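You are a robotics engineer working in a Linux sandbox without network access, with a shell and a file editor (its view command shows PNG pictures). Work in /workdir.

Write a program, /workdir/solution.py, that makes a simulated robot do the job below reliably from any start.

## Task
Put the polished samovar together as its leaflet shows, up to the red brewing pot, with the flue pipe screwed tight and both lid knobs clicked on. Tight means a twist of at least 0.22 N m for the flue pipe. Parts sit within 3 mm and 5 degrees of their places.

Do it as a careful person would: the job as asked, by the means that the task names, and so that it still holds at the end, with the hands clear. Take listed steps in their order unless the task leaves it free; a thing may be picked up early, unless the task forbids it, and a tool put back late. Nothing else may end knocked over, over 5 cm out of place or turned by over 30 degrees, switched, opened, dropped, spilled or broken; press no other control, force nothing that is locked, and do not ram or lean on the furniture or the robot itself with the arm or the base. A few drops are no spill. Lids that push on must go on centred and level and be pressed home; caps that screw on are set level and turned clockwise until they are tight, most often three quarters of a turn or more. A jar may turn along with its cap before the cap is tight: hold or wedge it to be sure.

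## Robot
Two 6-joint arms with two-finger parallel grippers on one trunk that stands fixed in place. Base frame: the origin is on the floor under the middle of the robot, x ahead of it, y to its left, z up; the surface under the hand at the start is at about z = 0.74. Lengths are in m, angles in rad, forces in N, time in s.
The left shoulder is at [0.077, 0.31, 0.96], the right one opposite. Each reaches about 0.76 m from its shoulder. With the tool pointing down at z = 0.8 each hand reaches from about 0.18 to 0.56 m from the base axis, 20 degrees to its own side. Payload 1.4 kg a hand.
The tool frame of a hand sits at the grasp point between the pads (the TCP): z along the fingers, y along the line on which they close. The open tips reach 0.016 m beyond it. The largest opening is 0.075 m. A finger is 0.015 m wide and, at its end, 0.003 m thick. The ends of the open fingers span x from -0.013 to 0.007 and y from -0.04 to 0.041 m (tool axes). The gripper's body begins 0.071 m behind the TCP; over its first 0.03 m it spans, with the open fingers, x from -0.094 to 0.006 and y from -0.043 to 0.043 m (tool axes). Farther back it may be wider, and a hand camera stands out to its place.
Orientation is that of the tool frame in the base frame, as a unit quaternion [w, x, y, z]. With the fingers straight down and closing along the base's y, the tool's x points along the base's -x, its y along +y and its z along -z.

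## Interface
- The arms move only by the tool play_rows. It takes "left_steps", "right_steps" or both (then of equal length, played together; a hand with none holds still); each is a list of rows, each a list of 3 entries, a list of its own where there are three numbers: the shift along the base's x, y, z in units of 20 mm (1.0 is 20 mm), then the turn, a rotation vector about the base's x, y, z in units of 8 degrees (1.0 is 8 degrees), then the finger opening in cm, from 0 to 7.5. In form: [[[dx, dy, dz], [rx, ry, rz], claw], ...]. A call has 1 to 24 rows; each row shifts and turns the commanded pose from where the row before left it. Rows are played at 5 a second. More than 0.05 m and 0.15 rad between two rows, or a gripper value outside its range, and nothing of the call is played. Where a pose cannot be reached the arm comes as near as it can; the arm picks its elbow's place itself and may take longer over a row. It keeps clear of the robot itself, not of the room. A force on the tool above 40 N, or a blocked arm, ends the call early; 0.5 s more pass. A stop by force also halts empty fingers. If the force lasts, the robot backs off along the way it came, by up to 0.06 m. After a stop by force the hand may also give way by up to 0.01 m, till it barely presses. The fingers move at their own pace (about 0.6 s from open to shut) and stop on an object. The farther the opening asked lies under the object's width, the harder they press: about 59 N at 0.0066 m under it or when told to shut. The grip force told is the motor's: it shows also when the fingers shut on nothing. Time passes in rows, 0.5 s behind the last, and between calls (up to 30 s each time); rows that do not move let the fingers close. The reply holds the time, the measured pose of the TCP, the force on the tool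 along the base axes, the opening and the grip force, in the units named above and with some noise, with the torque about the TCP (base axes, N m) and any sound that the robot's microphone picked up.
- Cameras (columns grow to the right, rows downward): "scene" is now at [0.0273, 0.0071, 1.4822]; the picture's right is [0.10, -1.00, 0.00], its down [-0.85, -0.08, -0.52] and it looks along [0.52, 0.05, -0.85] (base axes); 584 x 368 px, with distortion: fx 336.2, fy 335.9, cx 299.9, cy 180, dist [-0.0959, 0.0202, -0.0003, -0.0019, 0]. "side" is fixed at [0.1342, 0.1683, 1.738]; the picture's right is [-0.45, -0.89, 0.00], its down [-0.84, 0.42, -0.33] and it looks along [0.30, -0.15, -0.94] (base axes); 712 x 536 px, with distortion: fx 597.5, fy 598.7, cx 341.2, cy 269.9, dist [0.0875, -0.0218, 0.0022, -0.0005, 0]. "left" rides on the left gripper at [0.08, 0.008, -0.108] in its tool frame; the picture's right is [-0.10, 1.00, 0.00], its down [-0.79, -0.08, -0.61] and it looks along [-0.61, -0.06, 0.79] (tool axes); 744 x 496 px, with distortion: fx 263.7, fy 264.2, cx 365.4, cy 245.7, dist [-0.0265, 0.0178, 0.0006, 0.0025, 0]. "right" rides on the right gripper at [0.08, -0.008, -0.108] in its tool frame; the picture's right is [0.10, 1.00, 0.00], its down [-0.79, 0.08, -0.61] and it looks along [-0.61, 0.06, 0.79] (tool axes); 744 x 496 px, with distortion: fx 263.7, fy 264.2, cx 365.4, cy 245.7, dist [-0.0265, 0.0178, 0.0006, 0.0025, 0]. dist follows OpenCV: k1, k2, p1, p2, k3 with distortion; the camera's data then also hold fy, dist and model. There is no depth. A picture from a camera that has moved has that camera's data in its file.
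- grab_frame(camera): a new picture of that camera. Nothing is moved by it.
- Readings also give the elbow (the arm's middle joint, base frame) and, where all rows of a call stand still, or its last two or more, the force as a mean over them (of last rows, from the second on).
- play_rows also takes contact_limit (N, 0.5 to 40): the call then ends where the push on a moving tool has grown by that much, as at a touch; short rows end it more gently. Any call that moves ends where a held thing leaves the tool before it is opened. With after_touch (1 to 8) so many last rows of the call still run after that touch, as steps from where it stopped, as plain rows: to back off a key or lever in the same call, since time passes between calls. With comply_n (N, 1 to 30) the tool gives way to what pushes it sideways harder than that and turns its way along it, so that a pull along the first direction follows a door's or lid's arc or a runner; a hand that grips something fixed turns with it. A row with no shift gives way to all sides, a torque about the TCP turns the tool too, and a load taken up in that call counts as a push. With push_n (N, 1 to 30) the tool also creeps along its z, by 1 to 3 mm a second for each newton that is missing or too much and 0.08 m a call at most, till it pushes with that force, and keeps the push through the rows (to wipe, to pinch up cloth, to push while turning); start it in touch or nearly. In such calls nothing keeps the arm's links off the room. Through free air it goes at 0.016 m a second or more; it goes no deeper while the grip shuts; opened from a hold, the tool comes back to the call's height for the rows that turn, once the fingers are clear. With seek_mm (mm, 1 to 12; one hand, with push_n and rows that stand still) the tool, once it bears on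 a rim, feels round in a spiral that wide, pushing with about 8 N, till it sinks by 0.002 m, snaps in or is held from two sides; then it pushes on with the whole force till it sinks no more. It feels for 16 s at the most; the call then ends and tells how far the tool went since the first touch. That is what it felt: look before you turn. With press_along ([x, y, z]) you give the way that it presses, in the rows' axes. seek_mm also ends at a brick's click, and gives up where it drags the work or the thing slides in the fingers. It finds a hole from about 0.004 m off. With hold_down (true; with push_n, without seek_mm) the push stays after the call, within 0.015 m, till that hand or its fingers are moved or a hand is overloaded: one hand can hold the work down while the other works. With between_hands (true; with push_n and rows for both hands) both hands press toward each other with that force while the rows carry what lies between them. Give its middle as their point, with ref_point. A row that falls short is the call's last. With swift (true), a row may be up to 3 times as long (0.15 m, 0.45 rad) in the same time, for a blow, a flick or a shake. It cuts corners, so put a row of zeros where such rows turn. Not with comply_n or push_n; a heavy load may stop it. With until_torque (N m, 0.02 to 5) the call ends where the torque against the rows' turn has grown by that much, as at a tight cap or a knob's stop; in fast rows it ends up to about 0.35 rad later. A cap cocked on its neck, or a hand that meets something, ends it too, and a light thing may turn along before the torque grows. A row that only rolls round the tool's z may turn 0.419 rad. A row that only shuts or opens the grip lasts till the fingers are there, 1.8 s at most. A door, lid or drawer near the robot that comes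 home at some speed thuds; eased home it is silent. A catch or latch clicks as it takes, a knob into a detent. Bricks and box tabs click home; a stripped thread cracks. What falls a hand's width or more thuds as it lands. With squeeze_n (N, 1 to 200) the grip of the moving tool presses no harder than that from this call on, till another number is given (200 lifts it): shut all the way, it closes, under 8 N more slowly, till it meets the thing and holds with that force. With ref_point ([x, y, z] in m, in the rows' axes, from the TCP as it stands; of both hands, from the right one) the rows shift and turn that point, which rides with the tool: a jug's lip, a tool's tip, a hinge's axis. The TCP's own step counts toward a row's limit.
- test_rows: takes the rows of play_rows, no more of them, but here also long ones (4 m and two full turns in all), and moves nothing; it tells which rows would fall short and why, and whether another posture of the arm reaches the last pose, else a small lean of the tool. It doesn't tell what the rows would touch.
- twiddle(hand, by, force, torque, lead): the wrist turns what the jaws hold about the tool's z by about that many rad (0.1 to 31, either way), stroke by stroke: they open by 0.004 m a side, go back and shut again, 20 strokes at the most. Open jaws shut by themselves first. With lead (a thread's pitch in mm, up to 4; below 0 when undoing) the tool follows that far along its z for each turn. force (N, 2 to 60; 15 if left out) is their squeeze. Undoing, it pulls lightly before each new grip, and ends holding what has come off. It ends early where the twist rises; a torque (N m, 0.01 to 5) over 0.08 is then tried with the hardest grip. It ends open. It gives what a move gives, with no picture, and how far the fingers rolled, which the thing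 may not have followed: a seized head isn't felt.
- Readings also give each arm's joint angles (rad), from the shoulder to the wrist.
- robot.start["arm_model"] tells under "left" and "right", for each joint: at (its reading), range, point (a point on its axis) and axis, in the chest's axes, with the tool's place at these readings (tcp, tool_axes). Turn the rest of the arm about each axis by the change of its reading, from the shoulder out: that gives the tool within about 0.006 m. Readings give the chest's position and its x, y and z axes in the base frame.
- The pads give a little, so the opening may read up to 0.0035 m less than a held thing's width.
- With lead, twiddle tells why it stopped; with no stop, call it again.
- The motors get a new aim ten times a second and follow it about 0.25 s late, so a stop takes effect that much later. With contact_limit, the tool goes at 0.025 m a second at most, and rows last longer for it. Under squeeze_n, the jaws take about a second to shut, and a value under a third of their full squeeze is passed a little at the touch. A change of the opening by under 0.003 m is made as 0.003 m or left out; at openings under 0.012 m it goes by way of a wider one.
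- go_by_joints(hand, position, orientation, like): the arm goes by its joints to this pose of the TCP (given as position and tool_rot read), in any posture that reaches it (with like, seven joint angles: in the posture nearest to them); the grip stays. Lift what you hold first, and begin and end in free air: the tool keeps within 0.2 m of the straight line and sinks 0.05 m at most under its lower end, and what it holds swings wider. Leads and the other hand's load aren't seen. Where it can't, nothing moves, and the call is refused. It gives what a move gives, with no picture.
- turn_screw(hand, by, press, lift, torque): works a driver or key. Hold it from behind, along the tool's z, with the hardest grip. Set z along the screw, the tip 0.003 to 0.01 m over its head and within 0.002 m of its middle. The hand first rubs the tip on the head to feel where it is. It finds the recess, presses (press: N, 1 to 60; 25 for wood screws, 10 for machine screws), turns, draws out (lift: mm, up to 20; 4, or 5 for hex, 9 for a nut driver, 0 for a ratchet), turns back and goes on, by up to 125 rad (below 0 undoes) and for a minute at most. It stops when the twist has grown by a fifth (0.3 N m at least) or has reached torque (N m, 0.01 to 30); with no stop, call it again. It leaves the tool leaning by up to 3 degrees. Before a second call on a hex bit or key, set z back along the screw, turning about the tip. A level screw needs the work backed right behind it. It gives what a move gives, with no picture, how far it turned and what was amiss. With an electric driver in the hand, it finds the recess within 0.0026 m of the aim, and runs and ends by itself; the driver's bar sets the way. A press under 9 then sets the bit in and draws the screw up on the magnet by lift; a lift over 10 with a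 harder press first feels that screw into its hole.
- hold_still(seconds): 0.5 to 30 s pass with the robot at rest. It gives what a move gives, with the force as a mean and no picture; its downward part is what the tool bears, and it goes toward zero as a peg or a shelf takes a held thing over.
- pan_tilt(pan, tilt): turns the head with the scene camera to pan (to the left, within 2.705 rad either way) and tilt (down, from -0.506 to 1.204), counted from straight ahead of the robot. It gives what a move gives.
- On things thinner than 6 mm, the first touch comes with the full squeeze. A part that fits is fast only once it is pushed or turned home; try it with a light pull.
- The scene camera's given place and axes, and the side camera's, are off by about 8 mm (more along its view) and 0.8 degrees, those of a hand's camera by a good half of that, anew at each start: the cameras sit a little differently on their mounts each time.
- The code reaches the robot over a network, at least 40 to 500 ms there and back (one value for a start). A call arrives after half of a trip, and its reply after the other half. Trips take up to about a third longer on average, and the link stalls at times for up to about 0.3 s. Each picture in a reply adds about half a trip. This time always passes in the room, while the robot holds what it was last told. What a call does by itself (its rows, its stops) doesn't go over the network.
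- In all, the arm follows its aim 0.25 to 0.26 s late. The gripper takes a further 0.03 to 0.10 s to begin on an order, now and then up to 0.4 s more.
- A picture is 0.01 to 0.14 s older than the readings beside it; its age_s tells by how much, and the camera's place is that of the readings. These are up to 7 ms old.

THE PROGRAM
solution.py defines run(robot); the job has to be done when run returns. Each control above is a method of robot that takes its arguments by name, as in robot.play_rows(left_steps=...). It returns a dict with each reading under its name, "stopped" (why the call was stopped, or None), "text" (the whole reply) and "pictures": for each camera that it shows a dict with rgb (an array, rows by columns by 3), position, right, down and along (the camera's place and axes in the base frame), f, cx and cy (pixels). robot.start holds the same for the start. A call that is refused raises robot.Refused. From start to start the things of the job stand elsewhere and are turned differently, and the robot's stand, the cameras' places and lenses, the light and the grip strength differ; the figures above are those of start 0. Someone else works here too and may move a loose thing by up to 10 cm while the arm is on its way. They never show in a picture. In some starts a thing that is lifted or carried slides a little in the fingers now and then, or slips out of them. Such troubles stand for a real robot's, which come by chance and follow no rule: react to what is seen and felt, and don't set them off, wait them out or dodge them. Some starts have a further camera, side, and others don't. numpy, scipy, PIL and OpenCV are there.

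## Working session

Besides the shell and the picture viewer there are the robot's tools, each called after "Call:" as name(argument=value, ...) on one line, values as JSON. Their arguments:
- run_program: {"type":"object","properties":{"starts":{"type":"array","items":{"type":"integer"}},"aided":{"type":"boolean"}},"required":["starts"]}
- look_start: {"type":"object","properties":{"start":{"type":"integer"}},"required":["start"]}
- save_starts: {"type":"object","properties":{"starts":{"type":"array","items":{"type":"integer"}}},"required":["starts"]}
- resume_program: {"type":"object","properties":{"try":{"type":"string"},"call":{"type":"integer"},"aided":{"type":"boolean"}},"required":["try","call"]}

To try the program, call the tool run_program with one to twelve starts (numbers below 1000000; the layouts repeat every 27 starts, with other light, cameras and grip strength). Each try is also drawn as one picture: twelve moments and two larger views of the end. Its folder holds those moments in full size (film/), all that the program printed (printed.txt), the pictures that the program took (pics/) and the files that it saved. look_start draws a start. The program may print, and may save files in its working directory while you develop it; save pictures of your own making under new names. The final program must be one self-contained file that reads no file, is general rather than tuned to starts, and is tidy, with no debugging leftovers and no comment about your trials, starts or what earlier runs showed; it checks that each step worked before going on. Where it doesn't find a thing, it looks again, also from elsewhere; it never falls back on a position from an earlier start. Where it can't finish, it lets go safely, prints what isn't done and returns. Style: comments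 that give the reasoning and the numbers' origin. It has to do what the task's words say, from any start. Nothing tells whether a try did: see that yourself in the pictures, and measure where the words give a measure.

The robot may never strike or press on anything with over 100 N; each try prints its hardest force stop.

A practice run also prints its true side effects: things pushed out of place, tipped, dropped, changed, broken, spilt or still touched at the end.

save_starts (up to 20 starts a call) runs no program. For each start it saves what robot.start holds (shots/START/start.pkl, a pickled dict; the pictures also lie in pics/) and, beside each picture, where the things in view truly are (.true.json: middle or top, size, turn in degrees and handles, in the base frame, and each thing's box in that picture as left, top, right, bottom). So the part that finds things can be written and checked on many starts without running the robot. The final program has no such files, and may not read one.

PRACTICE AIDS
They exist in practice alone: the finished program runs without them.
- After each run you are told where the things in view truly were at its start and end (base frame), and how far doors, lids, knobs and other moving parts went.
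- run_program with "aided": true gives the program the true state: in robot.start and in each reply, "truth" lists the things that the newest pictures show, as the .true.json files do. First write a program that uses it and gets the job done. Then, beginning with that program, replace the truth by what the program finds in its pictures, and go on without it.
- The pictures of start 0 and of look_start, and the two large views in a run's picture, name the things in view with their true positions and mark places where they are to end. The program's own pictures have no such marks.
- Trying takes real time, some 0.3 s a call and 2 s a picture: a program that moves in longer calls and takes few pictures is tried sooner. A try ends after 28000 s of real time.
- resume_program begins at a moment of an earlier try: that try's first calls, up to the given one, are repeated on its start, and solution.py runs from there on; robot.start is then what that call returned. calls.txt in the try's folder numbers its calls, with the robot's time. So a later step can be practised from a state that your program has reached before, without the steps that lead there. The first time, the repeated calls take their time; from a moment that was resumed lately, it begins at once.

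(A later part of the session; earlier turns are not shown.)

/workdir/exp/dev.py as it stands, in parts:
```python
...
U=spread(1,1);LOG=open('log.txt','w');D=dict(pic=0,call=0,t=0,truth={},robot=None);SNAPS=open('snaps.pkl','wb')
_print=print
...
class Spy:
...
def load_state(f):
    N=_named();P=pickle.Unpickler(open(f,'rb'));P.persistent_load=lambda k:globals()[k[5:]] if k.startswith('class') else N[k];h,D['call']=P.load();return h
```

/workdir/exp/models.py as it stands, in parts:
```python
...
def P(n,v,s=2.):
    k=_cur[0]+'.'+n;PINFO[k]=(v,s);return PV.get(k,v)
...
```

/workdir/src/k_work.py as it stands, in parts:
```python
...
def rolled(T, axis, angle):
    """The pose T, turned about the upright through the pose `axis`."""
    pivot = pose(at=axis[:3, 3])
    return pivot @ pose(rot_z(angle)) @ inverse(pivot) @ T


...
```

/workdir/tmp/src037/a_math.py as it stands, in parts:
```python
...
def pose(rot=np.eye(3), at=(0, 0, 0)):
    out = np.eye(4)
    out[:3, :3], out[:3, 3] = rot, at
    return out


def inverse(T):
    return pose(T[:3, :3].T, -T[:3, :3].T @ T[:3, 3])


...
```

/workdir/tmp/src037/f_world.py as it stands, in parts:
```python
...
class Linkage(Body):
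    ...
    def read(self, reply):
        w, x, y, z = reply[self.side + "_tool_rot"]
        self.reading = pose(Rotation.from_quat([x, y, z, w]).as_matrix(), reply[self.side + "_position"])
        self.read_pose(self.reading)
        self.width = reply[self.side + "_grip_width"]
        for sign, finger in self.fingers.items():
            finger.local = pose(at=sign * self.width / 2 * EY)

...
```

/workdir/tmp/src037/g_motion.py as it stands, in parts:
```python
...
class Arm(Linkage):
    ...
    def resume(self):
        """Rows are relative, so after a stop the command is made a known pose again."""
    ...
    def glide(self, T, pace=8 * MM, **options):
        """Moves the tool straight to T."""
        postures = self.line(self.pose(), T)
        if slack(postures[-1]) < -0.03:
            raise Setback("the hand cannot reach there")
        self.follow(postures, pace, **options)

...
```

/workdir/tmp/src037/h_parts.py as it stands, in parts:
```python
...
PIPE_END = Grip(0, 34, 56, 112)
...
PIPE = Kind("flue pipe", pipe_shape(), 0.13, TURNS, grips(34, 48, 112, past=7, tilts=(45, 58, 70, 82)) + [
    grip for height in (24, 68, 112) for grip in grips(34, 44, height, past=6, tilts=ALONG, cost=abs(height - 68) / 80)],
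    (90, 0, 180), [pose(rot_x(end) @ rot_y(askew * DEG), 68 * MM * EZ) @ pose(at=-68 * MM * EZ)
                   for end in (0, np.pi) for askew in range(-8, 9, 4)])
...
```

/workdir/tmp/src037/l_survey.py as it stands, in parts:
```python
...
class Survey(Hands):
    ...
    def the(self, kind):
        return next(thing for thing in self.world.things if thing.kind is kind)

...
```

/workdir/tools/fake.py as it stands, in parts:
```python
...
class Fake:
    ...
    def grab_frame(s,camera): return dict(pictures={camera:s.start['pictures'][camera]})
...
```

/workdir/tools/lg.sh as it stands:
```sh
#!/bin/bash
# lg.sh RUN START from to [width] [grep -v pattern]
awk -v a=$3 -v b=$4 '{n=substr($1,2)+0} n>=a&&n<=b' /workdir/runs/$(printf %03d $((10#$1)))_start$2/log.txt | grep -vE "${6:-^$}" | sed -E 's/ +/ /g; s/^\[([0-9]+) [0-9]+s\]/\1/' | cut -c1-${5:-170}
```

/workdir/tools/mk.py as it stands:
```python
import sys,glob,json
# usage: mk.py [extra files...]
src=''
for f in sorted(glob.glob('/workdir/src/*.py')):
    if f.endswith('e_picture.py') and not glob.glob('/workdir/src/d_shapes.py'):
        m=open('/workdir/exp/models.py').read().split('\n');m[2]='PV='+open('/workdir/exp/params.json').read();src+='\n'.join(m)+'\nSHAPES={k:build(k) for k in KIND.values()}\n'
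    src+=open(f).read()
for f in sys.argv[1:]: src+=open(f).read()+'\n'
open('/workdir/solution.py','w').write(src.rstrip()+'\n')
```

```bash
cd /workdir && sh tools/lg.sh 49 4 380 530 110 'look|way|VIEW|TEXT| L $' | head -80; sh tools/lg.sh 49 22 395 420 110 'look|way|VIEW|TEXT| L $'; cat > exp/e11.py <<'EOF'
# experiment: undo the gripped pipe with given pushes; STATE, SIDE, PLAN come from tmp/x.py
def run(robot):
    robot=Spy(robot)
    try:
        h=load_state(STATE)
        for a in h.arms: a.reply=robot.start;a.read(robot.start);a.read(robot.start)
        arm=[a for a in h.arms if a.side==SIDE][0];pipe=h.the(PIPE)
        arm.grip,arm.held,arm.load,arm.opening=PIPE_END,pipe,PIPE.kg,0
        pipe.parent,pipe.local=arm,inverse(PIPE_END.tools[0]);arm.resume()
        def tell(tag):
            robot.grab_frame(camera=SIDE);u={t['name']:t for t in D['truth']};F,U,P=(u[k] for k in('samovar foot','samovar urn','flue pipe'))
            return '%s:%+.2f f%d u%d p%d'%(tag,arm.reply[SIDE+'_moment'][2],F['yaw'],U['yaw'],(P['yaw']-F['yaw'])%360)
        out=[tell('start')];T,axis=arm.pose(),pipe.pose()
        for step,push in PLAN:
            T=rolled(T,axis,step);T[2,3]=arm.pose()[2,3];arm.glide(T,push=push);out.append(tell('%.2f/%d'%(step,push)))
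        _print(' | '.join(out))
    except Exception:
        import traceback;_print(traceback.format_exc()[-700:])
EOF
cat > tmp/x.py <<'EOF'
STATE='/workdir/runs/049_start22/state_3pipe.pkl';SIDE='left'
PLAN=[(0,15)]+[(.1,15)]*5+[(0,20)]+[(.1,20)]*3+[(0,30)]+[(.1,30)]*3
EOF
python tools/mk.py exp/dev.py exp/e3.py exp/e11.py tmp/x.py
```

```text
383 opening 0.0 width 32.8 57.3
384 glide l err [-2.2 1.4 -2.3] z 796.4 [-3.7, 4.4, 2.4] 0.07 
385 glide l err [-2.6 1.5 -0.4] z 796.0 [-2.6, 2.8, 5.1] 0.09 
386 glide l err [-1.9 2.4 -0.2] z 795.8 [-3.1, 4.1, 4.6] 0.06 
387 glide l err [-1.8 2. -0.2] z 795.6 [-0.6, -0.1, 6.5] 0.06 
388 glide l err [-2.1 2.9 -0.2] z 795.5 [-4.6, 5.4, 3.8] 0.1 
389 glide l err [-1.2 2.9 0.2] z 795.7 [-1.9, 2.7, 5.5] 0.09 
390 glide l err [-0.9 3.1 0.6] z 796.3 [2.9, 0.6, 3.8] 0.09 
391 glide l err [-0.6 3.5 0. ] z 796.3 [-0.9, 2.1, 3.0] 0.1 
392 glide l err [-0.5 2.8 0.3] z 796.6 [5.2, -4.8, 6.2] 0.31 
393 glide l err [-1. 2.4 -1.5] z 795.1 [2.5, -2.8, 12.7] 0.33 
394 glide l err [-0.9 1.9 -0.3] z 794.8 [1.6, -0.7, 11.8] 0.39 
395 glide l err [-0.5 1.5 -0.3] z 794.5 [2.3, -1.0, 14.2] 0.52 
396 bear 2 z 796.0 [0.3, 1.0, 1.5]
401 opening 56.0 width 55.4 0.0
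402 glide l err [-0.3 0.2 -1.2] z 964.2 [-2.2, 2.8, -1.5] 
408 ASKEW -13.3 true urn-foot -13 pipe 78
426 opening 24.0 width 32.6 55.7
427 glide l err [-4.2 -0.4 -5.5] z 792.4 [-2.9, 4.8, 19.0] -0.44 
428 glide l err [-3.1 -0.8 -0.4] z 792.0 [-3.1, 2.1, 21.1] -0.3 
429 glide l err [-3.1 -0.8 -0.1] z 791.9 [-3.8, 2.9, 19.9] -0.16 
430 glide l err [-1.5 -0.6 1.2] z 793.1 [-3.8, 1.9, 13.4] -0.05 
431 glide l err [-1.5 -0.6 1.3] z 794.4 [-3.8, 2.2, 7.2] -0.06 
432 glide l err [-1. 0.1 0.8] z 795.2 [-0.3, -1.1, 6.3] -0.03 
433 glide l err [-0.9 -0.4 -0.3] z 794.9 [-2.6, 1.9, 4.3] -0.07 
434 bear 2 z 796.1 [-2.4, 0.6, 0.9]
434 SLACKENED
437 opening 56.0 width 55.4 0.2
438 glide l err [-1.3 0.8 1. ] z 964.9 [-3.0, 3.8, -1.7] 
448 opening 0.0 width 4.0 57.4
452 opening 30.0 width 30.1 0.2
453 glide l err [-1. 0.8 2.3] z 935.1 [0.6, 0.0, -1.7] 
454 PRINT Trying again: the urn had turned on the foot
456 opening 30.0 width 30.1 0.0
457 glide l err [ 0.1 1.5 -0.4] z 994.3 [-1.9, 2.2, -2.3] 
469 opening 24.0 width 33.1 55.2
470 glide l err [-1.2 -1.3 -0.4] z 797.6 [1.5, -3.5, 6.0] 0.08 
471 glide l err [-5.3 0. -0.7] z 797.0 [0.3, -3.9, 5.1] 0.43 
474 opening 56.0 width 55.4 0.2
483 opening 0.0 width 33.1 56.6
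484 glide l err [-1.9 2.7 -3.3] z 794.8 [-3.1, -1.4, 14.0] 0.59 
485 bear 2 z 797.9 [-0.5, 0.3, 1.6]
489 opening 56.0 width 56.2 0.1
490 glide l err [-0.7 -0.1 -2.2] z 964.1 [-1.1, 1.2, -2.2] 
494 ASKEW -5.9 true urn-foot -6 pipe 70
506 opening 24.0 width 33.1 55.8
507 glide l err [-3.9 0.4 -5.4] z 792.6 [-3.5, 4.8, 20.2] -0.31 
508 glide l err [-2.7 -0.2 -2.2] z 790.3 [0.4, -0.2, 21.9] -0.22 
509 glide l err [-2.7 -0.8 -2.4] z 787.9 [-2.2, 3.0, 21.4] 0.2 
510 glide l err [-2.3 -1.1 0.6] z 788.5 [-1.1, 3.4, 14.6] -0.35 
511 glide l err [-2. 1.5 0.8] z 789.3 [-5.4, 5.0, 8.3] -0.74 
512 glide l err [-2.3 0.5 0.8] z 790.0 [-0.6, -0.9, 5.4] -0.73 
513 glide l err [-2.7 -0.5 -0.2] z 789.8 [-3.5, 3.9, 2.3] -0.54 
514 bear 2 z 790.8 [-1.8, 2.1, 1.2]
514 SLACKENED
517 opening 56.0 width 55.6 0.0
518 glide l err [-0.2 -0.9 -1.8] z 955.4 [-4.2, 6.0, -2.3] 
528 opening 0.0 width 5.0 54.8
395 glide l err [-1. 1.8 -1.4] z 797.3 [-3.0, 1.1, 3.5] 0.12 
396 glide l err [-1.4 1.6 0. ] z 797.3 [-1.7, 2.4, 4.7] 0.07 
397 glide l err [-2.3 2.1 0.1] z 797.4 [-0.5, 0.1, 4.9] 0.08 
398 glide l err [-1.6 3. -0.7] z 796.7 [-2.6, 2.2, 5.0] 0.03 
399 glide l err [-1.4 3.8 0.2] z 797.0 [-1.6, 3.0, 4.8] 0.09 
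400 glide l err [-0.9 3.8 0. ] z 797.0 [-2.2, 3.5, 5.4] 0.08 
401 glide l err [-0.2 4.3 0.5] z 797.4 [-0.9, 1.2, 3.8] 0.07 
402 glide l err [1.1 3.8 0.1] z 797.6 [3.8, -1.3, 5.3] 0.07 
403 glide l err [ 1.8 4.3 -0. ] z 797.5 [4.4, -2.6, 5.7] 0.1 
404 glide l err [ 2.2 2.2 -0.1] z 797.4 [5.2, -2.9, 6.8] 0.41 
405 glide l err [ 2.9 -1.6 -3.3] z 794.2 [2.6, -1.0, 12.4] 0.1 
406 glide l err [ 3.2 -1.7 -0.2] z 794.0 [3.7, -2.2, 16.0] 0.07 
407 glide l err [ 2.8 -1.4 -0. ] z 793.9 [3.5, -1.2, 15.1] 0.06 
408 glide l err [ 3.2 -1.6 -0. ] z 793.9 [2.5, -0.2, 14.9] 0.03 
409 glide l err [ 4.3 -0.7 1.5] z 795.3 [4.5, -1.9, 6.9] 0.07 
410 glide l err [ 3.9 -0.9 -0. ] z 795.3 [3.0, -3.7, 5.3] 0.29 
411 glide l err [ 0.3 -1.3 -2. ] z 793.3 [2.1, -2.3, 11.7] 0.33 
412 glide l err [ 1.9 -2. -0.1] z 793.2 [2.0, -4.6, 15.7] 0.45 
413 glide l err [-0.2 -1.9 -0.7] z 792.5 [1.6, -4.9, 16.6] 0.6 
414 bear 2 z 794.8 [0.8, -1.1, 3.0]
419 opening 56.0 width 55.7 0.1
420 glide l err [ 0.3 -0.5 2. ] z 965.4 [-1.1, 0.7, -2.3] 
```

Call:
resume_program(try="049_start22", call=438, aided=true)

```text
start 22: the program ran to its end; ended at 900 s after 30 calls; force stops 0; side effects: sv flue is still touched; picture: runs/050_start22/film.png
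truly, at the start (base frame, m): samovar foot middle [0.507, 0.097, 0.776], turned 45.0 degrees; vent ring middle [0.281, 0.335, 0.752], turned -84.0 degrees; samovar urn middle [0.429, 0.312, 0.796], turned -93.0 degrees; tap key middle [0.467, -0.289, 0.767], turned -164.0 degrees; samovar handle middle [0.554, -0.117, 0.757], turned -88.0 degrees; samovar handle middle [0.556, -0.177, 0.757], turned -88.0 degrees; samovar lid middle [0.44, -0.065, 0.753], turned -90.0 degrees; samovar crown middle [0.279, -0.087, 0.754], turned 179.0 degrees; red brewing pot middle [0.293, -0.199, 0.769], turned 28.0 degrees; brewing pot lid middle [0.303, -0.005, 0.754], turned 161.0 degrees; flue pipe middle [0.586, 0.274, 0.757], turned -89.0 degrees; lid knob middle [0.343, 0.181, 0.749], turned 102.0 degrees; lid knob middle [0.33, 0.09, 0.749], turned 6.0 degrees; polishing holder middle [0.554, -0.116, 0.753], turned -88.0 degrees
truly, at the end (base frame, m): samovar foot middle [0.342, 0.043, 0.776], turned 15.0 degrees; vent ring middle [0.342, 0.044, 0.782], turned -143.0 degrees; samovar urn middle [0.32, 0.026, 0.843], turned -51.0 degrees; tap key middle [0.467, -0.289, 0.767], turned -164.0 degrees; samovar handle middle [0.554, -0.117, 0.757], turned -88.0 degrees; samovar handle middle [0.556, -0.177, 0.757], turned -88.0 degrees; samovar lid middle [0.394, -0.122, 0.753], turned -89.0 degrees; samovar crown middle [0.279, -0.087, 0.754], turned 179.0 degrees; red brewing pot middle [0.293, -0.199, 0.769], turned 28.0 degrees; brewing pot lid middle [0.351, 0.449, 0.754], turned -109.0 degrees; flue pipe middle [0.342, 0.043, 0.866], turned 45.0 degrees; lid knob middle [0.343, 0.181, 0.749], turned 102.0 degrees; lid knob middle [0.387, -0.275, 0.749], turned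 -54.0 degrees; polishing holder middle [0.554, -0.116, 0.753], turned -88.0 degrees; samovar leaflet middle [0.76, 0.193, 0.873], turned -91.0 degrees
start:-0.06 f15 u-51 p321 | 0.00/15:-0.05 f15 u-51 p321 | 0.10/15:-0.35 f15 u-51 p325 | 0.10/15:-0.26 f15 u-51 p331 | 0.10/15:-0.11 f15 u-51 p337 | 0.10/15:-0.06 f15 u-51 p344 | 0.10/15:-0.06 f15 u-51 p350 | 0.00/20:-0.11 f15 u-51 p350 | 0.10/20:-0.08 f15 u-51 p355 | 0.10/20:-0.06 f15 u-51 p1 | 0.10/20:-0.08 f15 u-51 p7 | 0.00/30:-0.05 f15 u-51 p14 | 0.10/30:-0.09 f15 u-51 p19 | 0.10/30:-0.05 f15 u-51 p24 | 0.10/30:-0.06 f15 u-51 p30
```

```bash
cd /workdir && ls src tools exp && wc -l src/*.py
```

```text
exp:
base.py
dev.py
e1.py
e10.py
e11.py
e2.py
e3.py
e4.py
e5.py
e6.py
e7.py
e8.py
e9.py
logbot.py
models.py
params.json

src:
a_math.py
b_solid.py
c_arm.py
d_shapes.py
e_picture.py
f_world.py
g_motion.py
h_parts.py
i_space.py
j_a_search.py
j_eyes.py
k_work.py
l_survey.py
m_job.py

tools:
ba.py
ba2.py
chaos.py
cover.py
cycles.py
drops.py
dry.sh
edges.py
fake.py
fall.py
fs.py
knob.py
last.py
lay.py
lg.sh
mk.py
mont.py
off.py
pipe.py
pres.py
pres.sh
pres2.py
rel.py
seatpoll.py
snap.py
st.py
tb.py
turns.py
twists.py
vis0.py
y2.py
yaws.py
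   122 src/a_math.py
   216 src/b_solid.py
   108 src/c_arm.py
   107 src/d_shapes.py
   203 src/e_picture.py
   290 src/f_world.py
   143 src/g_motion.py
   167 src/h_parts.py
   261 src/i_space.py
   166 src/j_a_search.py
   159 src/j_eyes.py
   256 src/k_work.py
    85 src/l_survey.py
   400 src/m_job.py
  2683 total
```

```bash
cd /workdir && cat src/k_work.py
```

```text
# ----------------------------------------------------------------------------
# Picking and placing
# ----------------------------------------------------------------------------

PARKED = np.array([1.3, -0.1, 1.75, 1.2, 0, 0])  # out to the side, clear of the table and of the head's view
OVERLOOK = np.array([-0.5, 0.1, 1.6, 1.2, 0, 0])  # high over the middle of the table


def clearing(tool, thing):
    """How far the tool has to rise for its fingertips to be just above the thing."""
    return (thing.skin() @ way_in(tool)).max() - (apply(tool, TIP_CORNERS) @ way_in(tool)).min() + 6 * MM


def rolled(T, axis, angle):
    """The pose T, turned about the upright through the pose `axis`."""
    pivot = pose(at=axis[:3, 3])
    return pivot @ pose(rot_z(angle)) @ inverse(pivot) @ T


class Hands:
    def __init__(self, robot):
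        self.robot, self.world = robot, World()
        self.arms = [Arm(robot, self.world, side) for side in SIDES]
        self.eyes = Eyes(robot, self.world)
        self.busy = []  # the arm at work, and the other if it is watching

    def other(self, arm):
        return next(each for each in self.arms if each is not arm)

    def missing(self):
        return [thing for thing in self.world.things if not thing.found]

    def expect_all(self):
        for thing in self.missing():
            raise Setback(f"{thing} has been moved")

    def go(self, arm, posture):
        if slack(posture) < 0 or not (way := Space(arm).way_to(posture)):
            raise Setback(f"the {arm.side} arm finds no way")
        arm.follow(way, 25 * MM if arm.held else 35 * MM)

    def park(self, arm):
        if np.abs(arm.q - arm.mirrored(PARKED)).max() > 0.15:
            self.go(arm, arm.mirrored(PARKED))

    def travel(self, arm, T):
        self.park(self.other(arm))
        self.busy = [arm]
        self.go(arm, arm.posture(T))

    def watch(self, thing, T, tools):
        """One camera is unsure of distance. So the other hand looks at `thing`, at T, from another side,
        where it is out of the way of a hand that works at the poses `tools`."""
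        arm, other = self.busy[0], self.other(self.busy[0])
        blocking = [item for tool in tools for item in arm.shapes(arm.posture(tool))]
        _, view = viewpoint([other], thing, T, 55 * DEG, [arm.camera.pose()[:3, 3]], blocking)
        if view is not None and (way := Space(other).way_to(other.posture(view))):
            other.follow(way, 35 * MM)
            self.busy = [arm, other]

    def grasp(self, thing, move):
        arm, grip = move.arm, move.grip

        def tool(height):
            T = thing.pose() @ grip.askew @ move.tool
            return shifted(T, height * way_in(T))

        # The fingers take their new opening at once, so they must have room for that where they are.
        space = Space(arm)
        if min(space.gaps(arm.q, each, 6 * MM).min() for each in np.linspace(arm.opening, grip.opening, 6)) < 5 * MM:
            self.park(arm)
        arm.grip, arm.opening, clear = grip, grip.opening, clearing(tool(0), thing)
        self.travel(arm, tool(max(HOVER, clear)))
        self.world.loosen(thing, spread((0.7, 0.7, 0), (0, 0, 1)), pose(at=thing.middle()))
        self.eyes.take_stock(self.eyes.picture(arm), within=0.33)
        self.expect_all()
        for _ in range(3):
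            arm.settle(tool(clear), within=1.2 * MM)
            self.eyes.check([arm], thing)
            if length((tool(clear) - arm.pose())[:2, 3]) < 2 * MM:
                break
        arm.settle(tool(0), within=1 * MM)
        arm.set_opening(max(grip.width - 10 * MM, 0), step=8 * MM)
        if abs(arm.width + 1 * MM - grip.width) > 3 * MM:
            thing.call_in_doubt()
            raise Setback(f"the fingers have not got hold of {thing}")
        self.take_hold(arm, thing)
        thing.local = thing.local @ grip.askew

    def pick(self, thing, move):
        """Takes `thing`, unless it is in the hand already, and lifts it clear."""
        arm, under = move.arm, thing.parent
        if arm.held is thing:
            return
        self.grasp(thing, move)
        low = arm.pose()
        self.rise(arm, HOVER)
        _, quality = self.eyes.look([arm], thing)
        # If it looks wrong again and again, that is rather a matter of the light.
        if quality is not None and quality < FITS - 0.06 * thing.put_back:
            thing.put_back += 1
            thing.call_in_doubt()
            arm.glide(low, pace=4 * MM)
            self.leave(arm, under)
            raise Setback(f"{thing} has shifted in the fingers")

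    def take_hold(self, arm, thing):
        self.world.attach(thing, arm)
        self.world.loosen(thing, spread((0.4, 1.5, 0.4), (2.5, 1, 2.5)), arm.pose() @ pose(at=PAD))
        arm.held, arm.load, arm.opening = thing, thing.kind.kg, 0

    def let_go(self, arm, parent):
        thing = arm.held
        self.world.attach(thing, parent)
        self.world.loosen(thing, spread(1, 2))
        arm.held, arm.load = None, 0.0
        arm.follow([arm.q], 5 * MM)  # without the load the arm would spring up
        arm.opening = arm.width
        arm.set_opening(arm.grip.opening, step=15 * MM)

    def rise(self, arm, by):
        """Lifts the hand, as far as it has room."""
        for share in (1, 0.85, 0.7, 0.4):
            T = shifted(arm.pose(), share * by * way_in(arm.pose()))
            if slack(arm.posture(T)) > 0.02:
                return arm.glide(T)

    def get_clear(self, arm):
        """Lifts the hand after a setback. Close to the trunk the robot may refuse that; it then goes forward first."""
        try:
            self.rise(arm, 60 * MM)
        except Setback:
            if trunk_gap(arm.side, arm.command) > 15 * MM:
                raise
            ahead = [shifted(arm.pose(), np.array([20, y, z]) * MM) for y in (-15, 0, 15) for z in (3, 20)]
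            arm.follow([max(map(arm.posture, ahead), key=Space(arm).gap)], 4 * MM)
            self.rise(arm, 60 * MM)

    def unload(self, arm):
        """Lowers the held thing right where it is, till it meets something, and lets go."""
        space, last = Space(arm), FAR
        with contextlib.suppress(Setback):
            while 3 * MM < (gap := space.gap(arm.q)) and (height := arm.pose()[2, 3]) < last - 1 * MM:
                arm.glide(shifted(arm.pose(), -gap * EZ), pace=4 * MM)
                last = height
        self.let_go(arm, None)
        self.get_clear(arm)

    def leave(self, arm, under=None, fast=False):
        """Lets go of the held thing, draws back, and sees that it has stayed, unless it is `fast`."""
        thing = arm.held
        self.let_go(arm, under)
        if under:
            self.world.loosen(under.root(), spread((0.5, 0.5, 0), (0, 0, 0.5)))
        else:
            self.rests(thing)
        self.rise(arm, max(HOVER, clearing(arm.pose(), thing) + 6 * MM))
        (self.eyes.look if fast else self.eyes.check)(self.busy, thing, under)

    def rests(self, thing):
        """Takes it as known that `thing` rests on the table."""
        level = pose(at=thing.middle())
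        self.world.loosen(thing, spread((0, 0, 2), (2, 2, 0)), level)
        self.world.insist(None, thing, thing.kind.at_rest(thing.pose()), spread((999, 999, 0.3), (0.2, 0.2, 999)), level)

    def lower(self, arm, goal, under=None, entry=0.0, proud=0.0):
        """Brings the held thing down to the pose `goal()`, on the part `under` or on the table. It meets
        that part `entry` m above this pose, and comes to rest `proud` m above it."""
        thing = arm.held

        def tool(height, aside=0, steps=0):
            return shifted(turned(goal(), steps), height * EZ + aside) @ inverse(thing.local)

        def miss():
            return (thing.pose() - goal())[:3, 3]

        self.expect_all()
        self.travel(arm, tool(entry + 20 * MM))
        swept = [tool(0, 0, steps) for steps in range(0, TURNS, 2 if arm.grip is PIPE_END else TURNS)]
        self.watch(thing, shifted(goal(), entry * EZ),
                   [arm.pose()] + [T for T in swept + [tool(55 * MM)] if slack(arm.posture(T)) > 0])
        self.eyes.look(self.busy, thing, under)
        self.expect_all()
        for attempt in range(7):
            aside = min(attempt, 1) * 1.3 * MM * rot_z(2.4 * attempt) @ EX
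            for _ in range(4):
                arm.settle(tool(entry + 5 * MM, aside), within=0.6 * MM if under else 3 * MM)
                self.eyes.look(self.busy, thing, under)
                if length((miss() - aside)[:2]) < 0.8 * MM or not under:
                    break
            # The arm is soft, so a step that is blocked presses with a few newtons only.
            height, last = miss()[2], FAR
            while height > proud + 0.8 * MM and last - height > 1.5 * MM:
                arm.glide(tool(max(height - 7 * MM, proud - 1.5 * MM), aside), pace=3 * MM)
                height, last = miss()[2], height
            arm.bear_down(3)
            if miss()[2] > proud + 2 * MM:
                self.world.loosen(thing, spread(1, 1.5))
                pictures, _ = self.eyes.look(self.busy, thing, under)
                if attempt == 1 and under and under.kind in (URN, LID):  # they may have been turned unnoticed
                    Poll(under, spins(85, 6, first=-42)).count(pictures, to_beat=2.5)
            if miss()[2] < proud + (2.5 if under else 8) * MM:
                return
        thing.call_in_doubt()
        raise Setback(f"{thing} does not go in")

    def click_on(self, arm):
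        """Presses a knob ever harder till it is heard to snap. Push fits take up to 25 N."""
        for push in range(8, 33, 4):
            if "snap" not in self.world.heard:
                arm.bear_down(push)
        arm.bear_down(2)
        return "snap" in self.world.heard

    def screw_tight(self, arm, goal, under):
        """Turns the pipe clockwise, stroke by stroke, till its twist is well over the 0.22 N m asked for."""
        pipe, twists = arm.held, [0.07]  # the wrist's own friction, in N m, which the median will tell better

        # Pushing down starts the thread. Once the twist rises, a harder push keeps the foot from
        # turning on the table; if it turns even so, the twist that it keeps up has to do.
        stiff = strained = 0
        for _ in range(30):
            T = arm.pose()
            while slack(arm.posture(T := rolled(T, goal(), -0.07 if stiff else -0.3))) > REACH_SLACK:
                T[2, 3] = arm.pose()[2, 3]
                arm.glide(T, push=15 + 2 * strained if stiff else 7)
                twist = arm.reply[arm.side + "_moment"][2]
                twists += [twist] * (twist < 0.2)
                twist -= np.median(twists)
                stiff = 4 if twist > 0.12 else max(stiff - 1, 0)
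                strained += twist > 0.27
                if twist > 0.38 or strained > 5:
                    return arm.bear_down(2)
            self.let_go(arm, under)
            back = [arm.pose()]
            while slack(arm.posture(T := rolled(back[-1], goal(), 0.15))) > REACH_SLACK:
                back.append(T)
            arm.follow([arm.posture(T) for T in back], 10 * MM)
            self.world.loosen(under, spread((1, 1, 0), (0, 0, 1)))
            self.eyes.look(self.busy, pipe, under.group()[0])
            turn = bearing(back[-1][:, 0]) - bearing(arm.grip.tools[0][:, 0])
            arm.settle(pose(rot_z(turn), np.r_[goal()[:2, 3], pipe.pose()[2, 3]]) @ arm.grip.tools[0], within=1 * MM)
            arm.set_opening(0)
            self.take_hold(arm, pipe)
        raise Setback("the flue pipe does not get tight")

    def slacken(self, arm):
        """Turns the pipe back by 40 degrees; it grips the urn only over its last 15. The push keeps the foot still."""
        T, axis = arm.pose(), arm.held.pose()
        for push in (24, 24, 24, 16, 10, 7, 7):
            T = rolled(T, axis, 0.1)
            T[2, 3] = arm.pose()[2, 3]
            arm.glide(T, push=push)
        arm.bear_down(2)
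```

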